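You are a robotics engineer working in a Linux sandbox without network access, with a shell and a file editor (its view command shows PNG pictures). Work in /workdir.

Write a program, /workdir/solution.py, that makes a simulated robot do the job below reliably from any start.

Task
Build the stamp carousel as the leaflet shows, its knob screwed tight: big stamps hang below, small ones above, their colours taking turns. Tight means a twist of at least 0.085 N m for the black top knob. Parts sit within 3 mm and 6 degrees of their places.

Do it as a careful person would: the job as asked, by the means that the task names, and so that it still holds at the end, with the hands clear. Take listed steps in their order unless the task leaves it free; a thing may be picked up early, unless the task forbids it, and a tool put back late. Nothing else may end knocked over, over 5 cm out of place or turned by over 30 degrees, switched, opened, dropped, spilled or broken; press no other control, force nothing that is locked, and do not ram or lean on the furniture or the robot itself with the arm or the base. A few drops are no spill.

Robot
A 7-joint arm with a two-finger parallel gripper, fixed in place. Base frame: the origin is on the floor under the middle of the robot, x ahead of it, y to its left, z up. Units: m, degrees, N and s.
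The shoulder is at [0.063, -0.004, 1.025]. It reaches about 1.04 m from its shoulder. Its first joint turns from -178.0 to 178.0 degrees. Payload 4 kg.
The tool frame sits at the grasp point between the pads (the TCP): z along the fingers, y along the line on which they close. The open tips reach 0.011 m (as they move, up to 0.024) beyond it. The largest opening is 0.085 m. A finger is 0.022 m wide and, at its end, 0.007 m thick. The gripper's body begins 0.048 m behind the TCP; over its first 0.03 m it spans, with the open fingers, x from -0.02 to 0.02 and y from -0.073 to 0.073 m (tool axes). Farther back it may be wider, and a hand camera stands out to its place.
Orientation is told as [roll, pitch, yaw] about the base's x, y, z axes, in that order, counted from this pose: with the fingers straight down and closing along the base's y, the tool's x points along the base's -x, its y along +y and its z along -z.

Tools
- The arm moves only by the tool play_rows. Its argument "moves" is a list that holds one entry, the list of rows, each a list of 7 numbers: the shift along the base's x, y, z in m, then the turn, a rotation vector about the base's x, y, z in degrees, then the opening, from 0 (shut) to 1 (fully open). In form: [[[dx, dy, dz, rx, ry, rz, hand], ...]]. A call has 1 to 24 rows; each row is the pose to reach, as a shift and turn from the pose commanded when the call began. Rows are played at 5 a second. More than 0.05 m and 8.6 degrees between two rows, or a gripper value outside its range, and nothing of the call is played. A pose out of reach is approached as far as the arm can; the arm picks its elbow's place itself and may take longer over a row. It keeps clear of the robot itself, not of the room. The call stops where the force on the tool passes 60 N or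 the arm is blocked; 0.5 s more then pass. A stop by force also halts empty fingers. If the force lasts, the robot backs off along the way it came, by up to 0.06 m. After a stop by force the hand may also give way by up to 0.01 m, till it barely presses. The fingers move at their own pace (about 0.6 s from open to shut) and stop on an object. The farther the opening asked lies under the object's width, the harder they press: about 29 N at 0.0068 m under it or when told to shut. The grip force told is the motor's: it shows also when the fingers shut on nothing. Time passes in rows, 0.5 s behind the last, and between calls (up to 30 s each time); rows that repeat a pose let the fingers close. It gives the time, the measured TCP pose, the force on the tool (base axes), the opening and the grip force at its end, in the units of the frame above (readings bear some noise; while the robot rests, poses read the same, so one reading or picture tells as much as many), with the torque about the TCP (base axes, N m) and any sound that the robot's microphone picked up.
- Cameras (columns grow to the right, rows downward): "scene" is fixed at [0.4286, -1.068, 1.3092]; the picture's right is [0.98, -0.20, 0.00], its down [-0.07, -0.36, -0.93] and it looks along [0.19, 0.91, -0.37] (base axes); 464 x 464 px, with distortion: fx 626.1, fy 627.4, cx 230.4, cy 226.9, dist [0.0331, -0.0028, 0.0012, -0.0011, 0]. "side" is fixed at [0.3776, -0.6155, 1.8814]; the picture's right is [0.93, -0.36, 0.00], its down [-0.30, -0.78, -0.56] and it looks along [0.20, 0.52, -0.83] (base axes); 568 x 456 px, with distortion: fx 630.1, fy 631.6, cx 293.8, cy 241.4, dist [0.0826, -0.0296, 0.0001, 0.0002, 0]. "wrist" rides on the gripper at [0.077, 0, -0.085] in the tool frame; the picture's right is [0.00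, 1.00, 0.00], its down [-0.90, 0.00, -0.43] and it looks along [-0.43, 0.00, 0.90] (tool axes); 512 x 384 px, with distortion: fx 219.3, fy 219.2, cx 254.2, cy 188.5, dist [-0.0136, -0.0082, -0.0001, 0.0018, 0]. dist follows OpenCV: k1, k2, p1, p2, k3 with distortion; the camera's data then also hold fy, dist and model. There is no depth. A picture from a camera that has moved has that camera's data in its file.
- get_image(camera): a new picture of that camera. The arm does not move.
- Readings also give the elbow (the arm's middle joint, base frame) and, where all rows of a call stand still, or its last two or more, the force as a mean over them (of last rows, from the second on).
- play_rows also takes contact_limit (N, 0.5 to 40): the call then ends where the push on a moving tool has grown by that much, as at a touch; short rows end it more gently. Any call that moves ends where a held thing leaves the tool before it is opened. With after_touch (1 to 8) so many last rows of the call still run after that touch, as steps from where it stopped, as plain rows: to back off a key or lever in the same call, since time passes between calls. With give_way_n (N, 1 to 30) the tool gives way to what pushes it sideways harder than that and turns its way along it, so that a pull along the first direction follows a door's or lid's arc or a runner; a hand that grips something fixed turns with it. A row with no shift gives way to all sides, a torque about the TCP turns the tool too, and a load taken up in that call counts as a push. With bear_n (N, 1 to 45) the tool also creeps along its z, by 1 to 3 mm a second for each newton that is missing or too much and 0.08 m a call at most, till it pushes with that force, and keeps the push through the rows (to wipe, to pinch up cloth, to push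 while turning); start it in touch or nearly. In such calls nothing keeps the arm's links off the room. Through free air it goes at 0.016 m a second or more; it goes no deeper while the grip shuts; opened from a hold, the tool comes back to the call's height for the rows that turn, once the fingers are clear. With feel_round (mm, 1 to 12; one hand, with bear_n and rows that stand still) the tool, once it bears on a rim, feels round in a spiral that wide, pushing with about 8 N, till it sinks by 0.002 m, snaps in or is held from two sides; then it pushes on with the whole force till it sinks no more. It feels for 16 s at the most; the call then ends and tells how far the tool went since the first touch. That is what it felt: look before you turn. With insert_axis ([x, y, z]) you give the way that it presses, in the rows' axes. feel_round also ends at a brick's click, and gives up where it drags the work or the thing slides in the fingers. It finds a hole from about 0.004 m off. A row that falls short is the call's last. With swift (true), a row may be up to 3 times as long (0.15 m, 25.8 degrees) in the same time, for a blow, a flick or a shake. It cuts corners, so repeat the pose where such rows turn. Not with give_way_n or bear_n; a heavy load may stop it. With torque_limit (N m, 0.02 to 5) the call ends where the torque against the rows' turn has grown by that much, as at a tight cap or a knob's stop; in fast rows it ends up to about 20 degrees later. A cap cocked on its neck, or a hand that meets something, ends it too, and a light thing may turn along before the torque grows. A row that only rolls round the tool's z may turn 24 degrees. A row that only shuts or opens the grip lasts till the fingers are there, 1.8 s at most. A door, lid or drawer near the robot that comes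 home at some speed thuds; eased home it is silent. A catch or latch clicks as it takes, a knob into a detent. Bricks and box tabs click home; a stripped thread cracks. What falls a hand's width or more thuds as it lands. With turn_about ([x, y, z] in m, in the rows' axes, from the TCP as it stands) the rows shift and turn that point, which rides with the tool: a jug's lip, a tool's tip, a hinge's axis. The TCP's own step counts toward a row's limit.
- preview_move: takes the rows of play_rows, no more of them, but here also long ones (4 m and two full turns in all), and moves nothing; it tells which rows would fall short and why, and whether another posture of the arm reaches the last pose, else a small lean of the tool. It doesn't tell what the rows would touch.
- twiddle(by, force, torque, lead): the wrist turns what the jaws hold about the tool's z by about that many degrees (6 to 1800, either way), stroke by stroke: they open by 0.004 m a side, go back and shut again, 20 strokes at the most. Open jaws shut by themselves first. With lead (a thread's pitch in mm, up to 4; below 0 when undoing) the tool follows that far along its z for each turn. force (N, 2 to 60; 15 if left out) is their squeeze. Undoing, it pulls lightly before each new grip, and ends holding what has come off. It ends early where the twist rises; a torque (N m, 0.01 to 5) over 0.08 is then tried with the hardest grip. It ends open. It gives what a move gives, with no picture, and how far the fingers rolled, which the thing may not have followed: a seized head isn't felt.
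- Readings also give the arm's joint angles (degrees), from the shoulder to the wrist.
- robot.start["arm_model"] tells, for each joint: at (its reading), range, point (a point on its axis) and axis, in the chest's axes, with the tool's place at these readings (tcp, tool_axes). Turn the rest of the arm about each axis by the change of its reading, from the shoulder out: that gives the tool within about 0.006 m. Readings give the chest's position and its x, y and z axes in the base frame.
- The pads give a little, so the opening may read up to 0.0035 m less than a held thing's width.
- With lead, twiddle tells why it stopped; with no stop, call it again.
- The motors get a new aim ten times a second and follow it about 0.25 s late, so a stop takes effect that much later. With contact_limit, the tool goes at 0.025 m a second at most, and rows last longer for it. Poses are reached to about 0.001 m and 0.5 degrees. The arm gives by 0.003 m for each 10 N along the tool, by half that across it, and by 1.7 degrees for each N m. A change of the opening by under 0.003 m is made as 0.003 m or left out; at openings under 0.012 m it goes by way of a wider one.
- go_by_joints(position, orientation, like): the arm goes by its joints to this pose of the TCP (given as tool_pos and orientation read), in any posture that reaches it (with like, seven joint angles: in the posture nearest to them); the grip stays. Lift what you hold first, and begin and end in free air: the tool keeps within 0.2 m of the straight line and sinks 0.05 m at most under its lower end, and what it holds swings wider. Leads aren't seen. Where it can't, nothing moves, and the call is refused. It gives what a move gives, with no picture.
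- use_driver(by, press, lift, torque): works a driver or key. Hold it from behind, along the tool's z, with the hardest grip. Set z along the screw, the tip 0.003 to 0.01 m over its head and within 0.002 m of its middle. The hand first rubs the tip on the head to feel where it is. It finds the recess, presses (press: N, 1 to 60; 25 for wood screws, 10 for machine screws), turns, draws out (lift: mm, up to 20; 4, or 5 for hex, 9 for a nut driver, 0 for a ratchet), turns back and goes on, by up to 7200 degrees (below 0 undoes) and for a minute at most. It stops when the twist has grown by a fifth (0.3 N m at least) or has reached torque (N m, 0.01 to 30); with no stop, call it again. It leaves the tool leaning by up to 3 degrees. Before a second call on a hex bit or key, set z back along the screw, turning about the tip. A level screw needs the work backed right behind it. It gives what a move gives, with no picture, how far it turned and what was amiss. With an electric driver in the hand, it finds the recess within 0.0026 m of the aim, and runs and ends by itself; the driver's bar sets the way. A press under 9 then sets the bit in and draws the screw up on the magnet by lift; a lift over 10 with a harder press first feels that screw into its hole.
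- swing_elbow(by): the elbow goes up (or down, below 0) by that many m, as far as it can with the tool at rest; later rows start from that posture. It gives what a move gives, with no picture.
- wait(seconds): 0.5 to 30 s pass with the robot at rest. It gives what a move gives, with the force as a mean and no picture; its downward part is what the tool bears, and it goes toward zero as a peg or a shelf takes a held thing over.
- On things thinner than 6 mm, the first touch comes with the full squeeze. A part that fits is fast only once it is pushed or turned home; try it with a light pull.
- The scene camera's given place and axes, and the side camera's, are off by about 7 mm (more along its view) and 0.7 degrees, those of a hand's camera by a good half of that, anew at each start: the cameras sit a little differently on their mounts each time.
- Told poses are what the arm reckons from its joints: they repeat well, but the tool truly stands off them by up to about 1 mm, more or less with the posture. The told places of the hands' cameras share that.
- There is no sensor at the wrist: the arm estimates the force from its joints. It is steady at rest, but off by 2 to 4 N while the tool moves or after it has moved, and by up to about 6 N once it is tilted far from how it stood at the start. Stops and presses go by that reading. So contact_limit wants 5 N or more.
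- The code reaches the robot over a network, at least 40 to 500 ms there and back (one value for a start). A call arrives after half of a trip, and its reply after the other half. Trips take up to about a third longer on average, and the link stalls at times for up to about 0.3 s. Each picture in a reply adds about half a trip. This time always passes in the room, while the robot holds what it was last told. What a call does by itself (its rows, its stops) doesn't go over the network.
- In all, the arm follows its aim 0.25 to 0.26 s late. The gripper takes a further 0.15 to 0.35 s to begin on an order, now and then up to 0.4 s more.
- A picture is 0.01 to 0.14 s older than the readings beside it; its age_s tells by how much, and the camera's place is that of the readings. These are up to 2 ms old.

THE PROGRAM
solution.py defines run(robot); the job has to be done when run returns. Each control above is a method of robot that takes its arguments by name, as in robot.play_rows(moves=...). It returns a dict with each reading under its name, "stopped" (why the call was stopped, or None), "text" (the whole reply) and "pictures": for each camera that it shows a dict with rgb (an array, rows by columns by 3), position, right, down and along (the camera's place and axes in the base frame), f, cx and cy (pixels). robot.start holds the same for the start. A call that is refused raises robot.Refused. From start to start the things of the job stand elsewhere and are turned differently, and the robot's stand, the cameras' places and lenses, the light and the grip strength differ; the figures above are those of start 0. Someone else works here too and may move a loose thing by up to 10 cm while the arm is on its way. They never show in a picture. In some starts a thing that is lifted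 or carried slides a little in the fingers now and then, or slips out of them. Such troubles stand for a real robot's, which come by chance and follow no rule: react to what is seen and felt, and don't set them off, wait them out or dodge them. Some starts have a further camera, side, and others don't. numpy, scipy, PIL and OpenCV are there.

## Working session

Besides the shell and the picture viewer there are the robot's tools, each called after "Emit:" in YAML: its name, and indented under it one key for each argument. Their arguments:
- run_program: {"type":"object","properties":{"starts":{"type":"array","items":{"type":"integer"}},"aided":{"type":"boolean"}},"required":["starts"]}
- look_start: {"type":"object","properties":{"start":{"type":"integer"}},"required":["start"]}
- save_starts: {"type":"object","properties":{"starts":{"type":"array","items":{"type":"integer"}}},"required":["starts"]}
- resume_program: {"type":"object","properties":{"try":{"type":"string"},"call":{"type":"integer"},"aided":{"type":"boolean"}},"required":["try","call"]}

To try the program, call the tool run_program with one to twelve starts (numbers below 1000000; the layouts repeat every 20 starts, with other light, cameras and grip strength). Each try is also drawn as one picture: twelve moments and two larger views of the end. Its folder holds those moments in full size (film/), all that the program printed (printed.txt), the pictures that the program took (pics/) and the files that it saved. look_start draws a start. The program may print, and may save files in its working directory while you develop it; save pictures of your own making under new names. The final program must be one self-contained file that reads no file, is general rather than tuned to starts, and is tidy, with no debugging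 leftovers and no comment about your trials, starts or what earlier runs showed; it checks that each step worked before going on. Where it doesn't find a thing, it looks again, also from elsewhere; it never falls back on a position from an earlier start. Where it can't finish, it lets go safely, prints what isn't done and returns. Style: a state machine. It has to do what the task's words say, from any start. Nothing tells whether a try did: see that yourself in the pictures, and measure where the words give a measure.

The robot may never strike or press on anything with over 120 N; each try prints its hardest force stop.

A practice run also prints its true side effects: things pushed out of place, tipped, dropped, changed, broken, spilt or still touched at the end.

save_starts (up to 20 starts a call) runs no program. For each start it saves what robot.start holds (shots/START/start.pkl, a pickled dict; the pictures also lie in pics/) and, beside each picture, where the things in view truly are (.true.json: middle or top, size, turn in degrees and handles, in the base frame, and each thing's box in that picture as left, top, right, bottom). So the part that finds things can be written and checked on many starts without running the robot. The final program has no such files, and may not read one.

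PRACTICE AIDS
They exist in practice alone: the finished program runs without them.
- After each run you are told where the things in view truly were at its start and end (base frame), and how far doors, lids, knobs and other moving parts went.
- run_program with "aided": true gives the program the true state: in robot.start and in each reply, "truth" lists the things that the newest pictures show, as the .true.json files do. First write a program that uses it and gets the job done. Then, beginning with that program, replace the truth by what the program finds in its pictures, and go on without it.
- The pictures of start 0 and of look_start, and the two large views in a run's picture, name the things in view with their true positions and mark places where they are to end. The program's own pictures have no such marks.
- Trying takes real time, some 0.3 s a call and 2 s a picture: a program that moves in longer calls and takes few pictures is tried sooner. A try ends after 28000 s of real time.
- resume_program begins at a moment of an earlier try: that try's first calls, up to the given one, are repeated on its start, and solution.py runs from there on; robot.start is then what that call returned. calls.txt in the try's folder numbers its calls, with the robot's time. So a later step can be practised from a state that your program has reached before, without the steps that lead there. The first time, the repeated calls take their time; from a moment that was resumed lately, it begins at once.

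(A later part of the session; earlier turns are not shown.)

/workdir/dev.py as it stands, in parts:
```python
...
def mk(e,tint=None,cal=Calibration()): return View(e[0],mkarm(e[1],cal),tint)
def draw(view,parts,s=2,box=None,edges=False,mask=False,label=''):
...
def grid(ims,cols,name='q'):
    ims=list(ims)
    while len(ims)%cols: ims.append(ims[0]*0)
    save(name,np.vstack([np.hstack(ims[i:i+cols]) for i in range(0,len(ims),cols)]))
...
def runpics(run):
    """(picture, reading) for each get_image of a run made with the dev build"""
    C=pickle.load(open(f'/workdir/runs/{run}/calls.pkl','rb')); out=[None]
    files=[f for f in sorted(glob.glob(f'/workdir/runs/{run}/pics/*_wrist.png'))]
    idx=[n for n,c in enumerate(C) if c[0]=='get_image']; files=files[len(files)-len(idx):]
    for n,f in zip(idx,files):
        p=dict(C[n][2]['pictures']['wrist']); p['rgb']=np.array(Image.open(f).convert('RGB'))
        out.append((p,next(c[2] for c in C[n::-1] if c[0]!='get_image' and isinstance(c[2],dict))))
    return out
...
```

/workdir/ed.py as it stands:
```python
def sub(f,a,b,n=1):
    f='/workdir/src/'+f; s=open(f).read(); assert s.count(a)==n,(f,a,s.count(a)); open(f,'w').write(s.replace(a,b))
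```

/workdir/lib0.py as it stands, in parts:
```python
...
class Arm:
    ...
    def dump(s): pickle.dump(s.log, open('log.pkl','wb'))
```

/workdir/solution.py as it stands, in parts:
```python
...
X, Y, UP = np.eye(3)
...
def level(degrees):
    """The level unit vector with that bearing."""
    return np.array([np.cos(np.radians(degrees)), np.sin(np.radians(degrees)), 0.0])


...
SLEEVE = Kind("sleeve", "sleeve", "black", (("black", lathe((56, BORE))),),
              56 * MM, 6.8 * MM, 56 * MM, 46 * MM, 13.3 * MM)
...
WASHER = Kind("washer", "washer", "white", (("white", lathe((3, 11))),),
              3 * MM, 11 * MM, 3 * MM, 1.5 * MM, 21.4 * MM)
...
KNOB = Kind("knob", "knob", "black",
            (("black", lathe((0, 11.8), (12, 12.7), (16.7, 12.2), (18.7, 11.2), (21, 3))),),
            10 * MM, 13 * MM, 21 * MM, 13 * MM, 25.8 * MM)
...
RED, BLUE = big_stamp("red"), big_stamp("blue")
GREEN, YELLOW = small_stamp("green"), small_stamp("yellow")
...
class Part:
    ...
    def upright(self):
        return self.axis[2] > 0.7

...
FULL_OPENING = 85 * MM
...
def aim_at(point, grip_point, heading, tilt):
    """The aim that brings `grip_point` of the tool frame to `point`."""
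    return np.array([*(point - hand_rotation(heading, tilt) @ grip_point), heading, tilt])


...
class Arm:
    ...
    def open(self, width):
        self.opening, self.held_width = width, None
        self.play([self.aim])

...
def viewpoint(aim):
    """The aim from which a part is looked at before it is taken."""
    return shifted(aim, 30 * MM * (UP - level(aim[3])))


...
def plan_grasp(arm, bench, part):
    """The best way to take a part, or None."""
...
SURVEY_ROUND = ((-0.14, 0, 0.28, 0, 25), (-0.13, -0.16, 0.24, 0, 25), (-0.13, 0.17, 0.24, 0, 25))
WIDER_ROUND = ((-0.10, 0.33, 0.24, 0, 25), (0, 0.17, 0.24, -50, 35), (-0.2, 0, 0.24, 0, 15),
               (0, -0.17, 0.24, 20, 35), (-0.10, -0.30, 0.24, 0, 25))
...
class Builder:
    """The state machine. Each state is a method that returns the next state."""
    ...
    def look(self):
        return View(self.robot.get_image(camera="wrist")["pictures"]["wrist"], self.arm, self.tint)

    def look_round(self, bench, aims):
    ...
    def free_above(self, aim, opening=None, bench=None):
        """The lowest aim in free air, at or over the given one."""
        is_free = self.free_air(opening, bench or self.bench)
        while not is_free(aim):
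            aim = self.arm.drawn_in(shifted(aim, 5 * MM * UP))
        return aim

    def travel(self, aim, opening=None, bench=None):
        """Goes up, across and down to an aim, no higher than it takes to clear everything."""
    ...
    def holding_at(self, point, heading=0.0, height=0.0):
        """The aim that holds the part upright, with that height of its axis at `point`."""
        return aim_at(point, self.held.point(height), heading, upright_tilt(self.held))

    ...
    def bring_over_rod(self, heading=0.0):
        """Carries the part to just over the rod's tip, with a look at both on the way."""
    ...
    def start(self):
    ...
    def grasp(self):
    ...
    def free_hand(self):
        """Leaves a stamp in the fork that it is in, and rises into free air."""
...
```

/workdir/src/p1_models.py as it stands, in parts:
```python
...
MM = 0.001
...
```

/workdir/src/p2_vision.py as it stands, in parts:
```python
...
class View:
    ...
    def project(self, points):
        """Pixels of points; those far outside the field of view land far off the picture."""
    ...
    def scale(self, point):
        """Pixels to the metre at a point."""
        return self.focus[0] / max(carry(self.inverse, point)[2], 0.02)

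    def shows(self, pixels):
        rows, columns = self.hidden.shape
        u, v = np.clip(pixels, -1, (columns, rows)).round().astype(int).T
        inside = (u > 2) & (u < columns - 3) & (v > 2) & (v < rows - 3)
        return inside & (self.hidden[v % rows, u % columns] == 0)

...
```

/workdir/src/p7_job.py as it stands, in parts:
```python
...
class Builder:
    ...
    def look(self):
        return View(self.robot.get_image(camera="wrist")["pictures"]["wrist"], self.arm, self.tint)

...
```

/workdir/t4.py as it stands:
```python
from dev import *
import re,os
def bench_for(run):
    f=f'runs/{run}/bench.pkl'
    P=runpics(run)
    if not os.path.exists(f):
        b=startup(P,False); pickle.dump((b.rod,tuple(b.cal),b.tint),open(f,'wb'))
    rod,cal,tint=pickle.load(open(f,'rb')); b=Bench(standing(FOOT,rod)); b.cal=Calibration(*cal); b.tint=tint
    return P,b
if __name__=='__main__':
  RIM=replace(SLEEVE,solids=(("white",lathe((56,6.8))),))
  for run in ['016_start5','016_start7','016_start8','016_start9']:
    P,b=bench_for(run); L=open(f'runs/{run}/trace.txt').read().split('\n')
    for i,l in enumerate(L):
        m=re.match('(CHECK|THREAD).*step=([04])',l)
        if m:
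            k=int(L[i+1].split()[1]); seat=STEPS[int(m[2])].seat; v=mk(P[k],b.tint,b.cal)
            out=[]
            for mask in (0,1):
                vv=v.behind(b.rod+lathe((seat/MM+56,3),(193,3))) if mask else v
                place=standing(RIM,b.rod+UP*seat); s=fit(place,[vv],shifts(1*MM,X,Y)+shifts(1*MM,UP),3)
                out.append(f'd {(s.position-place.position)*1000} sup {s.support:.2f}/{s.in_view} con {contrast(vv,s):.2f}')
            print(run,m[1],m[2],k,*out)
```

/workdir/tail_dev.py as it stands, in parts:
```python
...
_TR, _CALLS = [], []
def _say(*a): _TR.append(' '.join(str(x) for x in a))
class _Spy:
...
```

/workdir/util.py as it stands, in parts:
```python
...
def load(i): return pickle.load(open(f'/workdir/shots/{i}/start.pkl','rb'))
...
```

```bash
cd /workdir
cat > fault_dev.py <<'E'

# ---- fault injection (development only)
import random as _rnd, json as _js
_PLAN = _js.load(open('/workdir/plan.json'))
def _inject(spy, kw, topple):
    rows = [list(r) for r in kw['moves'][0]]
    k = spy.rng.randrange(1, len(rows)); w = spy.width / FULL_OPENING + 0.12
    rows = rows[:k + 2]
    for r in rows[k:]: r[6] = w
    if topple:
        rows = rows[:k]; last = rows[-1]; ax = np.array(level(spy.rng.uniform(0, 360)))
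        for i in range(1, 6):
            rv = (Rotation.from_rotvec(ax * 7 * i, degrees=True) * Rotation.from_rotvec(last[3:6], degrees=True)).as_rotvec(degrees=True)
            rows.append([last[0], last[1], last[2] + 0.004 * i, *rv.tolist(), 0.0])
        rows = rows[-24:] if len(rows) <= 24 else None
        if rows is None: return None
        spy._r.play_rows(moves=[rows]); spy._r.play_rows(moves=[[[0, 0, 0, 0, 0, 0, w]] * 2])
        back = [[0, 0, 0, *(-ax * 7 * i).tolist(), w] for i in range(1, 6)]
        spy._r.play_rows(moves=[back]); spy.n += 3; _CALLS.extend([('x', {}, '')] * 3)
    else:
        spy._r.play_rows(moves=[rows]); spy.n += 1; _CALLS.append(('x', {}, ''))
    r = spy._r.play_rows(moves=[[[0, 0, 0, 0, 0, 0, 0]] * 2])
    r['stopped'] = 'INJECTED the held thing left the tool; the commanded pose is now the measured one'
    return r
class _Faulty:
    def __init__(s, robot):
        s._real = robot; s.start = robot.start; s.Refused = robot.Refused; s.fault = None; s.spy = None
    def __getattr__(s, name): return getattr(s._real, name)
    def play_rows(s, **kw):
        rows = np.array(kw['moves'][0])
        if s.fault and len(kw) == 1 and len(rows) > 3 and np.linalg.norm(rows[-1, :2]) > 0.03:
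            spy = s.spy; fault, s.fault = s.fault, None
            r = _inject(spy, kw, fault == 'topple')
            if r: return r
        return s._real.play_rows(**kw)
def _faulty_builder(robot):
    f = _Faulty(robot); spy = _Spy(f); f.spy = spy
    spy.rng = _rnd.Random(int(robot.start['pictures']['wrist']['rgb'].sum()) + _PLAN.get('seed', 0)); spy.width = 0.02
    b = Builder(spy); b.faulty = f; b.had = Counter()
    return b
def _arm_fault(name):
    f = getattr(Builder, name)
    def g(self):
        k = self.held.kind; step = self.bench.done; rng = self.robot.rng
        p = _PLAN['p'].get(str(step), 0)
        if self.had[step] < _PLAN.get('max', 1) and rng.random() < p:
            self.had[step] += 1; self.robot.width = self.arm.width
            self.faulty.fault = 'topple' if rng.random() < _PLAN['topple'] else 'drop'
            _say('   FAULT', self.faulty.fault, k.name)
        return f(self)
    setattr(Builder, name, g)
for _n in ('thread', 'hang', 'mount'): _arm_fault(_n)
def run(robot):
    try: _faulty_builder(robot).run()
    except Exception:
        _say(_tb.format_exc()); raise
    finally:
        open('trace.txt', 'w').write('\n'.join(_TR) + '\n'); _pk.dump(_CALLS, open('calls.pkl', 'wb'))
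E
cat > exp10.py <<'E'

def _experiment(robot):
    b = _faulty_builder(robot); b.start(); bench = b.bench; rng = b.robot.rng
    for kind in (KNOB, SLEEVE, SLEEVE, WASHER, RED, GREEN, BLUE, YELLOW):
        try:
            parts = [p for p in bench.loose if p.kind is kind and plan_grasp(b.arm, bench, p)]
            b.target = rng.choice(parts); b.grasp()
            b.robot.width = b.arm.width
            b.faulty.fault = 'topple' if kind.family == 'stamp' else 'drop'
            if kind.family == 'stamp': b.travel(b.holding_at(bench.rod + np.array([-0.07, 0.04, 0.08])))
            else: b.bring_over_rod()
        except (Setback, IndexError) as e:
            _say('   setback', e); b.held = None; b.faulty.fault = None; b.free_hand()
    _say('SURVEY VIEWS'); b.look_round(bench, SURVEY_ROUND + WIDER_ROUND)
    truth = [t for c in _CALLS[-16:] if isinstance(c[2], dict) for t in c[2].get('truth') or [] if 'sleeve' in t['name'] and t['tilt'] > 45]
    truth = list({tuple(np.round(t['centre'], 2)): t for t in truth}.values())
    for t in truth[:2]:
        for heading, tilt in ((0, 25), (rng.choice((-70, 70)), 45)):
            aim = viewpoint(aim_at(np.array(t['centre']), UP * 0.016, heading, tilt))
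            try:
                b.travel(b.free_above(aim, 0.028), 0.028); _say('CLOSE', t); b.look()
            except Setback as e: _say('   setback', e)
def run(robot):
    try: _experiment(robot)
    except Exception:
        _say(_tb.format_exc()); raise
    finally:
        open('trace.txt', 'w').write('\n'.join(_TR) + '\n'); _pk.dump(_CALLS, open('calls.pkl', 'wb'))
E
python - <<'E'
s=open('/workdir/fault_dev.py').read()
s=s.replace("def _inject(spy, kw, topple):","def _inject(spy, real, kw, topple):").replace("spy._r.play_rows","real.play_rows").replace("_inject(spy, kw,","_inject(spy, s._real, kw,")
open('/workdir/fault_dev.py','w').write(s)
E
cat > build.sh <<'E'
#!/bin/bash
cd /workdir
case "$1" in
 final) cat src/p*.py > solution.py;;
 fault) cat src/p*.py tail_dev.py fault_dev.py $2 > solution.py; python - <<P
s=open('solution.py').read().replace("_js.load(open('/workdir/plan.json'))",open('plan.json').read().strip()); open('solution.py','w').write(s)
P
 ;;
 *) cat src/p*.py tail_dev.py > solution.py;;
esac
python -m py_compile solution.py && (python -m pyflakes solution.py 2>/dev/null || true)
E
echo '{"p":{},"topple":0}' > plan.json; ./build.sh fault exp10.py
```

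```text
(no output)
```

Emit:
run_program:
  starts: [21,22,23,24,25]
  aided: true

```text
start 21: the program ran to its end; ended at 287 s after 146 calls; force stops 0; side effects: none; picture: runs/018_start21/film.png
truly, at the start (base frame, m): carousel foot middle [0.716, 0.049, 0.841], turned -88.0 degrees; steel sleeve middle [0.564, 0.106, 0.772], turned -88.0 degrees; white washer middle [0.617, 0.108, 0.754], turned -88.0 degrees; big stamp wheel middle [0.727, 0.224, 0.756], turned -88.0 degrees; big red stamp middle [0.615, 0.174, 0.773], turned -88.0 degrees; big blue stamp middle [0.557, 0.172, 0.773], turned -88.0 degrees; big red stamp middle [0.613, 0.236, 0.773], turned -88.0 degrees; big blue stamp middle [0.555, 0.234, 0.773], turned -88.0 degrees; big red stamp middle [0.553, 0.296, 0.773], turned -88.0 degrees; big blue stamp middle [0.611, 0.298, 0.773], turned -88.0 degrees; steel sleeve middle [0.567, -0.018, 0.772], turned -88.0 degrees; white washer middle [0.62, -0.016, 0.754], turned -88.0 degrees; small stamp wheel middle [0.745, -0.115, 0.756], turned -88.0 degrees; small green stamp middle [0.622, -0.082, 0.768], turned -88.0 degrees; small yellow stamp middle [0.564, -0.084, 0.768], turned -88.0 degrees; small green stamp middle [0.624, -0.144, 0.768], turned -88.0 degrees
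truly, at the end (base frame, m): carousel foot middle [0.716, 0.049, 0.841], turned -88.0 degrees; steel sleeve middle [0.643, 0.016, 0.751], turned 59.0 degrees; white washer middle [0.58, 0.075, 0.745], turned -46.0 degrees; big stamp wheel middle [0.728, 0.224, 0.756], turned -88.0 degrees; big red stamp middle [0.614, 0.175, 0.773], turned -88.0 degrees; big blue stamp middle [0.557, 0.172, 0.773], turned -88.0 degrees; big red stamp middle [0.594, 0.282, 0.756], turned 177.0 degrees; big blue stamp middle [0.649, 0.185, 0.757], turned 32.0 degrees; big red stamp middle [0.552, 0.297, 0.773], turned -87.0 degrees; big blue stamp middle [0.611, 0.298, 0.773], turned -88.0 degrees; steel sleeve middle [0.653, 0.025, 0.756], turned 64.0 degrees; white washer middle [0.62, -0.017, 0.754], turned -92.0 degrees; small stamp wheel middle [0.745, -0.115, 0.756], turned -88.0 degrees; small green stamp middle [0.589, 0.089, 0.753], turned -106.0 degrees; small yellow stamp middle [0.564, -0.084, 0.768], turned -88.0 degrees; small green stamp middle [0.624, -0.144, 0.768], turned -88.0 degrees

start 22: the program ran to its end; ended at 239 s after 146 calls; force stops 0; side effects: none; picture: runs/018_start22/film.png
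truly, at the start (base frame, m): carousel foot middle [0.714, 0.036, 0.841], turned -89.0 degrees; steel sleeve middle [0.564, 0.096, 0.772], turned -89.0 degrees; white washer middle [0.617, 0.097, 0.754], turned -89.0 degrees; big stamp wheel middle [0.729, 0.211, 0.756], turned -89.0 degrees; big red stamp middle [0.616, 0.163, 0.773], turned -89.0 degrees; big blue stamp middle [0.558, 0.162, 0.773], turned -89.0 degrees; big red stamp middle [0.615, 0.225, 0.773], turned -89.0 degrees; big blue stamp middle [0.557, 0.224, 0.773], turned -89.0 degrees; big red stamp middle [0.556, 0.286, 0.773], turned -89.0 degrees; big blue stamp middle [0.614, 0.287, 0.773], turned -89.0 degrees; steel sleeve middle [0.565, -0.028, 0.772], turned -89.0 degrees; white washer middle [0.618, -0.027, 0.754], turned -89.0 degrees; small stamp wheel middle [0.741, -0.128, 0.756], turned -89.0 degrees; small green stamp middle [0.619, -0.093, 0.768], turned -89.0 degrees; small yellow stamp middle [0.561, -0.094, 0.768], turned -89.0 degrees; small green stamp middle [0.62, -0.155, 0.768], turned -89.0 degrees
truly, at the end (base frame, m): carousel foot middle [0.714, 0.036, 0.841], turned -89.0 degrees; steel sleeve middle [0.656, -0.011, 0.751], turned -148.0 degrees; white washer middle [0.593, -0.005, 0.745], turned 79.0 degrees; big stamp wheel middle [0.729, 0.211, 0.756], turned -89.0 degrees; big red stamp middle [0.555, 0.058, 0.756], turned -18.0 degrees; big blue stamp middle [0.558, 0.162, 0.773], turned -89.0 degrees; big red stamp middle [0.615, 0.225, 0.773], turned -89.0 degrees; big blue stamp middle [0.557, 0.224, 0.773], turned -89.0 degrees; big red stamp middle [0.556, 0.286, 0.773], turned -89.0 degrees; big blue stamp middle [0.64, 0.177, 0.757], turned 38.0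 degrees; steel sleeve middle [0.53, 0.049, 0.751], turned 4.0 degrees; white washer middle [0.618, -0.027, 0.754], turned -89.0 degrees; small stamp wheel middle [0.741, -0.128, 0.756], turned -89.0 degrees; small green stamp middle [0.64, 0.054, 0.756], turned 29.0 degrees; small yellow stamp middle [0.604, -0.076, 0.753], turned -166.0 degrees; small green stamp middle [0.62, -0.155, 0.768], turned -89.0 degrees

start 23: the program ran to its end; ended at 252 s after 146 calls; force stops 0; side effects: none; picture: runs/018_start23/film.png
truly, at the start (base frame, m): carousel foot middle [0.723, 0.014, 0.841], turned -88.0 degrees; steel sleeve middle [0.571, 0.07, 0.772], turned -88.0 degrees; white washer middle [0.624, 0.072, 0.754], turned -88.0 degrees; big stamp wheel middle [0.733, 0.189, 0.756], turned -88.0 degrees; big red stamp middle [0.621, 0.138, 0.773], turned -88.0 degrees; big blue stamp middle [0.563, 0.135, 0.773], turned -88.0 degrees; big red stamp middle [0.619, 0.2, 0.773], turned -88.0 degrees; big blue stamp middle [0.561, 0.197, 0.773], turned -88.0 degrees; big red stamp middle [0.558, 0.259, 0.773], turned -88.0 degrees; big blue stamp middle [0.616, 0.262, 0.773], turned -88.0 degrees; steel sleeve middle [0.576, -0.054, 0.772], turned -88.0 degrees; white washer middle [0.629, -0.052, 0.754], turned -88.0 degrees; small stamp wheel middle [0.755, -0.15, 0.756], turned -88.0 degrees; small green stamp middle [0.631, -0.118, 0.768], turned -88.0 degrees; small yellow stamp middle [0.573, -0.12, 0.768], turned -88.0 degrees; small green stamp middle [0.634, -0.18, 0.768], turned -88.0 degrees
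truly, at the end (base frame, m): carousel foot middle [0.723, 0.014, 0.841], turned -88.0 degrees; steel sleeve middle [0.606, 0.044, 0.751], turned -141.0 degrees; white washer middle [0.624, 0.072, 0.754], turned -88.0 degrees; big stamp wheel middle [0.733, 0.189, 0.756], turned -88.0 degrees; big red stamp middle [0.618, 0.138, 0.773], turned -87.0 degrees; big blue stamp middle [0.563, 0.135, 0.773], turned -88.0 degrees; big red stamp middle [0.637, 0.134, 0.756], turned -9.0 degrees; big blue stamp middle [0.718, 0.106, 0.757], turned 103.0 degrees; big red stamp middle [0.558, 0.259, 0.773], turned -88.0 degrees; big blue stamp middle [0.616, 0.262, 0.773], turned -88.0 degrees; steel sleeve middle [0.652, 0.043, 0.751], turned -40.0 degrees; white washer middle [0.608, -0.182, 0.745], turned 115.0 degrees; small stamp wheel middle [0.755, -0.15, 0.756], turned -88.0 degrees; small green stamp middle [0.631, -0.118, 0.768], turned -88.0 degrees; small yellow stamp middle [0.573, -0.12, 0.768], turned -88.0 degrees; small green stamp middle [0.634, -0.18, 0.768], turned -88.0 degrees

start 24: the program crashed; ended at 218 s after 112 calls; force stops 0; side effects: none; picture: runs/018_start24/film.png
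truly, at the start (base frame, m): carousel foot middle [0.719, 0.064, 0.841], turned -90.0 degrees; steel sleeve middle [0.569, 0.125, 0.772], turned -90.0 degrees; white washer middle [0.622, 0.125, 0.754], turned -90.0 degrees; big stamp wheel middle [0.735, 0.239, 0.756], turned -90.0 degrees; big red stamp middle [0.621, 0.191, 0.773], turned -90.0 degrees; big blue stamp middle [0.563, 0.191, 0.773], turned -90.0 degrees; big red stamp middle [0.621, 0.253, 0.773], turned -90.0 degrees; big blue stamp middle [0.563, 0.253, 0.773], turned -90.0 degrees; big red stamp middle [0.563, 0.315, 0.773], turned -90.0 degrees; big blue stamp middle [0.621, 0.315, 0.773], turned -90.0 degrees; steel sleeve middle [0.569, 0.001, 0.772], turned -90.0 degrees; white washer middle [0.622, 0.001, 0.754], turned -90.0 degrees; small stamp wheel middle [0.745, -0.101, 0.756], turned -90.0 degrees; small green stamp middle [0.623, -0.065, 0.768], turned -90.0 degrees; small yellow stamp middle [0.565, -0.065, 0.768], turned -90.0 degrees; small green stamp middle [0.623, -0.127, 0.768], turned -90.0 degrees
truly, at the end (base frame, m): carousel foot middle [0.719, 0.064, 0.841], turned -90.0 degrees; steel sleeve middle [0.657, 0.134, 0.751], turned -76.0 degrees; white washer middle [0.604, 0.145, 0.745], turned -85.0 degrees; big stamp wheel middle [0.735, 0.239, 0.756], turned -90.0 degrees; big red stamp middle [0.621, 0.192, 0.773], turned -90.0 degrees; big blue stamp middle [0.563, 0.191, 0.773], turned -90.0 degrees; big red stamp middle [0.598, 0.155, 0.757], turned 132.0 degrees; big blue stamp middle [0.612, 0.122, 0.757], turned -151.0 degrees; big red stamp middle [0.563, 0.315, 0.773], turned -90.0 degrees; big blue stamp middle [0.621, 0.315, 0.773], turned -90.0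 degrees; steel sleeve middle [0.627, 0.064, 0.772], turned -38.0 degrees; white washer middle [0.622, 0.001, 0.754], turned -90.0 degrees; small stamp wheel middle [0.745, -0.101, 0.756], turned -90.0 degrees; small green stamp middle [0.571, 0.023, 0.753], turned 73.0 degrees; small yellow stamp middle [0.565, -0.065, 0.768], turned -90.0 degrees; small green stamp middle [0.623, -0.127, 0.768], turned -90.0 degrees
Traceback (most recent call last):
  File "solution.py", line 1736, in run
    try: _experiment(robot)
         ~~~~~~~~~~~^^^^^^^
  File "solution.py", line 1726, in _experiment
    _say('SURVEY VIEWS'); b.look_round(bench, SURVEY_ROUND + WIDER_ROUND)
                          ~~~~~~~~~~~~^^^^^^^^^^^^^^^^^^^^^^^^^^^^^^^^^^^
  File "solution.py", line 1200, in look_round
    self.travel(self.free_above(shifted(np.array(aim, float), bench.rod), opening, bench), opening, bench)
    ~~~~~~~~~~~^^^^^^^^^^^^^^^^^^^^^^^^^^^^^^^^^^^^^^^^^^^^^^^^^^^^^^^^^^^^^^^^^^^^^^^^^^^^^^^^^^^^^^^^^^^
  File "solution.py", line 1262, in travel
    self.arm.move(end, end, aim, aim)
    ~~~~~~~~~~~~~^^^^^^^^^^^^^^^^^^^^
  File "solution.py", line 791, in move
    return all(self.play(rows[i:i + 20], **limits) for i in range(0, len(rows), 20))
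  File "solution.py", line 791, in <genexpr>
    return all(self.play(rows[i:i + 20], **limits) for i in range(0, len(rows), 20))
               ~~~~~~~~~^^^^^^^^^^^^^^^^^^^^^^^^^^
  File "solution.py", line 785, in play
    raise Setback("the arm stopped short")
<run_path>.Setback: the arm stopped short

start 25: the program ran to its end; ended at 233 s after 142 calls; force stops 0; side effects: none; picture: runs/018_start25/film.png
truly, at the start (base frame, m): carousel foot middle [0.72, 0.052, 0.841], turned -91.0 degrees; steel sleeve middle [0.571, 0.116, 0.772], turned -91.0 degrees; white washer middle [0.624, 0.116, 0.754], turned -91.0 degrees; big stamp wheel middle [0.739, 0.227, 0.756], turned -91.0 degrees; big red stamp middle [0.625, 0.182, 0.773], turned -91.0 degrees; big blue stamp middle [0.567, 0.183, 0.773], turned -91.0 degrees; big red stamp middle [0.625, 0.244, 0.773], turned -91.0 degrees; big blue stamp middle [0.567, 0.245, 0.773], turned -91.0 degrees; big red stamp middle [0.568, 0.307, 0.773], turned -91.0 degrees; big blue stamp middle [0.626, 0.306, 0.773], turned -91.0 degrees; steel sleeve middle [0.569, -0.007, 0.772], turned -91.0 degrees; white washer middle [0.622, -0.008, 0.754], turned -91.0 degrees; small stamp wheel middle [0.742, -0.113, 0.756], turned -91.0 degrees; small green stamp middle [0.621, -0.074, 0.768], turned -91.0 degrees; small yellow stamp middle [0.563, -0.073, 0.768], turned -91.0 degrees; small green stamp middle [0.62, -0.136, 0.768], turned -91.0 degrees
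truly, at the end (base frame, m): carousel foot middle [0.72, 0.052, 0.841], turned -91.0 degrees; steel sleeve middle [0.66, -0.008, 0.751], turned 124.0 degrees; white washer middle [0.628, 0.052, 0.745], turned -107.0 degrees; big stamp wheel middle [0.739, 0.227, 0.756], turned -91.0 degrees; big red stamp middle [0.625, 0.182, 0.773], turned -91.0 degrees; big blue stamp middle [0.561, 0.174, 0.773], turned -78.0 degrees; big red stamp middle [0.596, 0.089, 0.757], turned 112.0 degrees; big blue stamp middle [0.635, 0.249, 0.757], turned 117.0 degrees; big red stamp middle [0.568, 0.307, 0.773], turned -91.0 degrees; big blue stamp middle [0.626, 0.306, 0.773], turned -91.0 degrees; steel sleeve middle [0.617, 0.035, 0.772], turned -47.0 degrees; white washer middle [0.621, -0.008, 0.754], turned -114.0 degrees; small stamp wheel middle [0.742, -0.113, 0.756], turned -91.0 degrees; small green stamp middle [0.621, -0.074, 0.768], turned -91.0 degrees; small yellow stamp middle [0.563, -0.073, 0.768], turned -91.0 degrees; small green stamp middle [0.62, -0.136, 0.768], turned -91.0 degrees
```

```bash
cd /workdir && cat > ds.py <<'E'
from t4 import *
def runpics(run):
    C=pickle.load(open(f'/workdir/runs/{run}/calls.pkl','rb')); out=[None]
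    files=[f for f in sorted(glob.glob(f'/workdir/runs/{run}/pics/*_wrist.png'))]
    idx=[n for n,c in enumerate(C) if c[0]=='get_image']; files=files[len(files)-len(idx):]
    for n,f in zip(idx,files):
        p=dict(C[n][2]['pictures']['wrist']); p['rgb']=np.array(Image.open(f).convert('RGB'))
        out.append((p,next(c[2] for c in C[n::-1] if c[0]!='get_image' and isinstance(c[2],dict)),C[n][2].get('truth') or []))
    return out
import t4; t4.runpics=runpics
def load(run):
    P,b=bench_for(run); L=open(f'runs/{run}/trace.txt').read().split('\n')
    i=L.index('SURVEY VIEWS'); ks=[int(l.split()[1]) for l in L[i:] if l.startswith('   pic')]
    V=[mk(P[k],b.tint,b.cal) for k in ks]
    T={(t['name'],tuple(np.round(t['centre'],2))):t for k in ks for t in P[k][2]}
    return b,V,list(T.values())
RUNS=[f'018_start{i}' for i in (21,22,23,24,25)]
def crop(v,c,h=40,s=3,label=''):
    u=v.project(np.array(c)); x,y=int(np.clip(u[0]-h,0,512-2*h)),int(np.clip(u[1]-h,0,384-2*h))
    return draw(v,[],s,(x,y,2*h,2*h),label=label)
if __name__=='__main__':
    ims=[]
    for run in RUNS:
        b,V,T=load(run); print(run,len(V))
        for t in T:
            if t['tilt']>10 or 'knob' in t['name']: print('  ',t['name'],t['centre'],t['yaw'],t['tilt'],t['size'])
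            if 'sleeve' in t['name'] and t['tilt']>45:
                vs=[(i,v) for i,v in enumerate(V) if v.shows(v.project(np.array([t['centre']])))[0]]
                vs=sorted(vs,key=lambda e:-e[1].scale(np.array(t['centre'])))
                vs=vs[:2]+[e for e in vs[2:] if e[0]<3][:2]
                ims+=[crop(v,t['centre'],48,2,f'{run[-2:]}:{i}') for i,v in vs]
    grid(ims,8)
E
python ds.py; tail -12 runs/018_start24/trace.txt | head -3; python - <<'E'
import pickle
C=pickle.load(open('/workdir/runs/018_start24/calls.pkl','rb')); print(C[-1][2]['text'][:900]); print(C[-3][2]['tool_pos'], C[-1][1]['moves'][0][-1])
E
```

```text
018_start21 12
   steel sleeve [0.643, 0.016, 0.751] 59.0 90 [0.013, 0.014, 0.056]
   big red stamp [0.594, 0.282, 0.756] 177.0 95 [0.027, 0.027, 0.058]
   big blue stamp [0.649, 0.185, 0.757] 32.0 95 [0.027, 0.027, 0.058]
   steel sleeve [0.653, 0.025, 0.756] 64.0 80 [0.013, 0.014, 0.056]
   small green stamp [0.589, 0.089, 0.753] -106.0 93 [0.019, 0.019, 0.048]
018_start22 12
   steel sleeve [0.656, -0.011, 0.751] -148.0 90 [0.013, 0.014, 0.056]
   big red stamp [0.555, 0.058, 0.756] -18.0 95 [0.027, 0.027, 0.058]
   big blue stamp [0.64, 0.177, 0.757] 38.0 95 [0.027, 0.027, 0.058]
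   steel sleeve [0.53, 0.049, 0.751] 4.0 90 [0.013, 0.014, 0.056]
   small green stamp [0.64, 0.054, 0.756] 29.0 83 [0.019, 0.019, 0.048]
   small yellow stamp [0.604, -0.076, 0.753] -166.0 93 [0.019, 0.019, 0.048]
018_start23 12
   steel sleeve [0.606, 0.044, 0.751] -141.0 90 [0.013, 0.014, 0.056]
   big red stamp [0.637, 0.134, 0.756] -9.0 95 [0.027, 0.027, 0.058]
   big blue stamp [0.718, 0.106, 0.757] 103.0 92 [0.027, 0.027, 0.058]
   steel sleeve [0.652, 0.043, 0.751] -40.0 90 [0.013, 0.014, 0.056]
018_start24 3
   steel sleeve [0.657, 0.134, 0.751] -76.0 90 [0.013, 0.014, 0.056]
   big red stamp [0.598, 0.155, 0.757] 132.0 95 [0.027, 0.027, 0.058]
   big blue stamp [0.612, 0.122, 0.757] -151.0 91 [0.027, 0.027, 0.058]
   small green stamp [0.571, 0.023, 0.753] 73.0 93 [0.019, 0.019, 0.048]
018_start25 10
   steel sleeve [0.66, -0.008, 0.751] 124.0 90 [0.013, 0.014, 0.056]
   big red stamp [0.596, 0.089, 0.757] 112.0 95 [0.027, 0.027, 0.058]
   big blue stamp [0.635, 0.249, 0.757] 117.0 95 [0.027, 0.027, 0.058]
  File "solution.py", line 1262, in travel
    self.arm.move(end, end, aim, aim)
    ~~~~~~~~~~~~~^^^^^^^^^^^^^^^^^^^^
time_s: 217.5
tool_pos: [0.6117, 0.3606, 0.9831]
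orientation: [0.5, 25.0, -179.6]
force: [0.7, 0.6, 0.2]
torque: [-0.09, 0.08, -0.19]
grip_width: 0.0853
finger_force: 0.0
joint angles: [70.6, 78.6, 120.1, 71.6, 90.6, -97.0, -175.5]
elbow: [0.2119, 0.385, 1.1029]
out of reach, approached as far as the arm can: row 5 (row 5: joint 7 at its end (1 is at the shoulder); short by 0.033 m and 0.0 degrees)
joints allow a turn about the tool's z of: [0.0, -350.0]
chest position: [-0.0001, -0.0, 1.0248]
chest axes: [[1.0, 0.0, 0.0], [0.0, 1.0, 0.0], [0.0, 0.0, 1.0]]
[0.5885, 0.2326, 0.9839] [0.029953039648283997, 0.1598761701077237, -0.00018315775884902852, -0.01857555586121273, 0.009526075911283854, -0.006461571469153506, 1.0]
```

View /workdir/v/q.png

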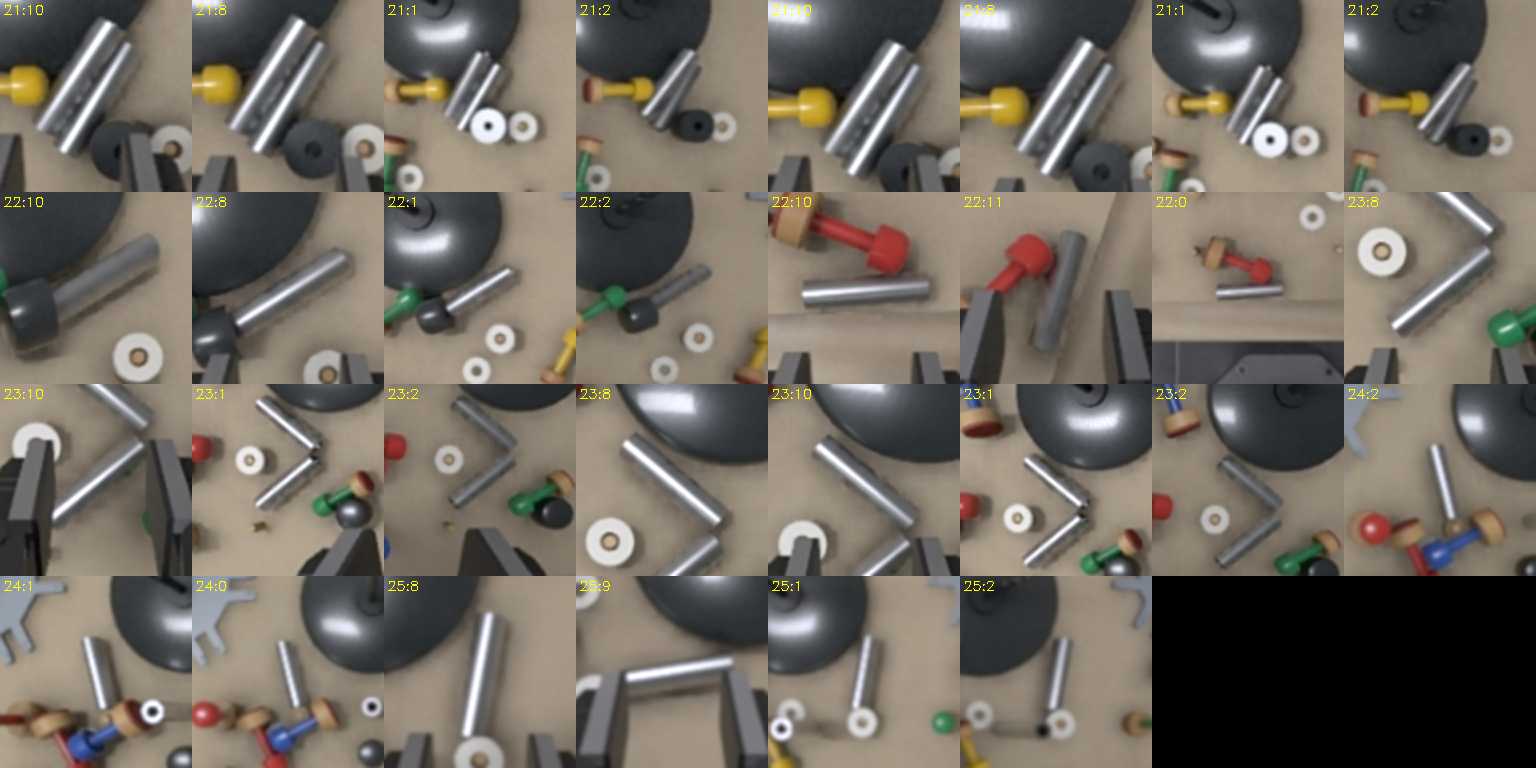

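```bash
cd /workdir
cat > t6.py <<'E'
from ds import *
for run,k in (('018_start23',8),('018_start23',2),('018_start22',10),('018_start25',8),('018_start25',2)):
    b,V,T=load(run); v=V[k]
    for t in T:
        if 'sleeve' in t['name'] and t['tilt']>85:
            c=np.array(t['centre']); 
            for d in (t['yaw'],):
                P=c+np.outer(np.arange(-12,13,1.5),level(d+90))*MM; u=v.project(P)
                if not v.shows(u).all(): continue
                rgb=cv2.remap(v.rgb,u[None].astype('f4'),None,cv2.INTER_LINEAR)[0]
                print(run,k,'scale %.1f'%(v.scale(c)/1000)); print('  light',rgb.mean(1)); print('  b/r  ',rgb[:,2]/rgb[:,0])
E
python t6.py
```

```text
018_start23 8 scale 1.1
  light [1.53 1.52 1.48 1.46 1.45 1.46 1.43 1.42 1.41 1.41 1.4  1.37 1.33 1.3  1.27 1.23 1.21]
  b/r   [1.4  1.39 1.39 1.4  1.4  1.4  1.39 1.39 1.4  1.41 1.42 1.42 1.42 1.42 1.42 1.42 1.42]
018_start23 8 scale 1.1
  light [1.97 1.97 1.99 2.02 2.03 2.   1.99 2.02 2.06 2.03 2.   2.01 2.06 2.08 2.06 2.04 2.05]
  b/r   [1.39 1.38 1.38 1.38 1.38 1.38 1.38 1.38 1.38 1.38 1.38 1.37 1.37 1.37 1.37 1.37 1.37]
018_start23 2 scale 0.6
  light [0.8  0.81 0.82 0.82 0.79 0.8  0.79 0.78 0.77 0.74 0.74 0.73 0.74 0.75 0.73 0.74 0.74]
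  b/r   [1.39 1.39 1.39 1.38 1.37 1.37 1.37 1.38 1.39 1.39 1.39 1.37 1.37 1.36 1.37 1.37 1.37]
018_start23 2 scale 0.6
  light [0.68 0.7  0.69 0.7  0.7  0.7  0.72 0.73 0.75 0.76 0.76 0.78 0.76 0.77 0.79 0.78 0.8 ]
  b/r   [1.39 1.39 1.39 1.4  1.39 1.38 1.38 1.39 1.39 1.4  1.4  1.41 1.41 1.4  1.4  1.39 1.4 ]
018_start22 10 scale 1.1
  light [0.59 0.59 0.58 0.58 0.59 0.59 0.59 0.59 0.6  0.6  0.6  0.59 0.59 0.6  0.61 0.61 0.6 ]
  b/r   [1.37 1.36 1.37 1.37 1.36 1.35 1.35 1.34 1.34 1.35 1.37 1.36 1.36 1.35 1.35 1.35 1.35]
018_start22 10 scale 1.1
  light [1.3  1.31 1.34 1.38 1.44 1.52 1.59 1.65 1.64 1.66 1.69 1.73 1.74 1.75 1.78 1.83 1.87]
  b/r   [1.39 1.4  1.4  1.4  1.4  1.4  1.4  1.41 1.4  1.4  1.4  1.41 1.4  1.4  1.41 1.41 1.41]
018_start25 8 scale 1.1
  light [0.7  0.65 0.59 0.63 0.91 1.42 1.91 2.02 1.6  0.99 0.67 0.59 0.61 0.63 0.64 0.61 0.59]
  b/r   [1.06 1.1  1.16 1.27 1.38 1.43 1.45 1.46 1.44 1.42 1.37 1.31 1.25 1.18 1.12 1.07 1.03]
018_start25 2 scale 0.6
  light [0.47 0.44 0.42 0.45 0.53 0.71 0.94 1.18 1.35 1.4  1.28 1.04 0.83 0.66 0.62 0.64 0.71]
  b/r   [1.04 1.05 1.09 1.17 1.26 1.34 1.4  1.43 1.44 1.44 1.43 1.41 1.37 1.3  1.22 1.15 1.11]
```

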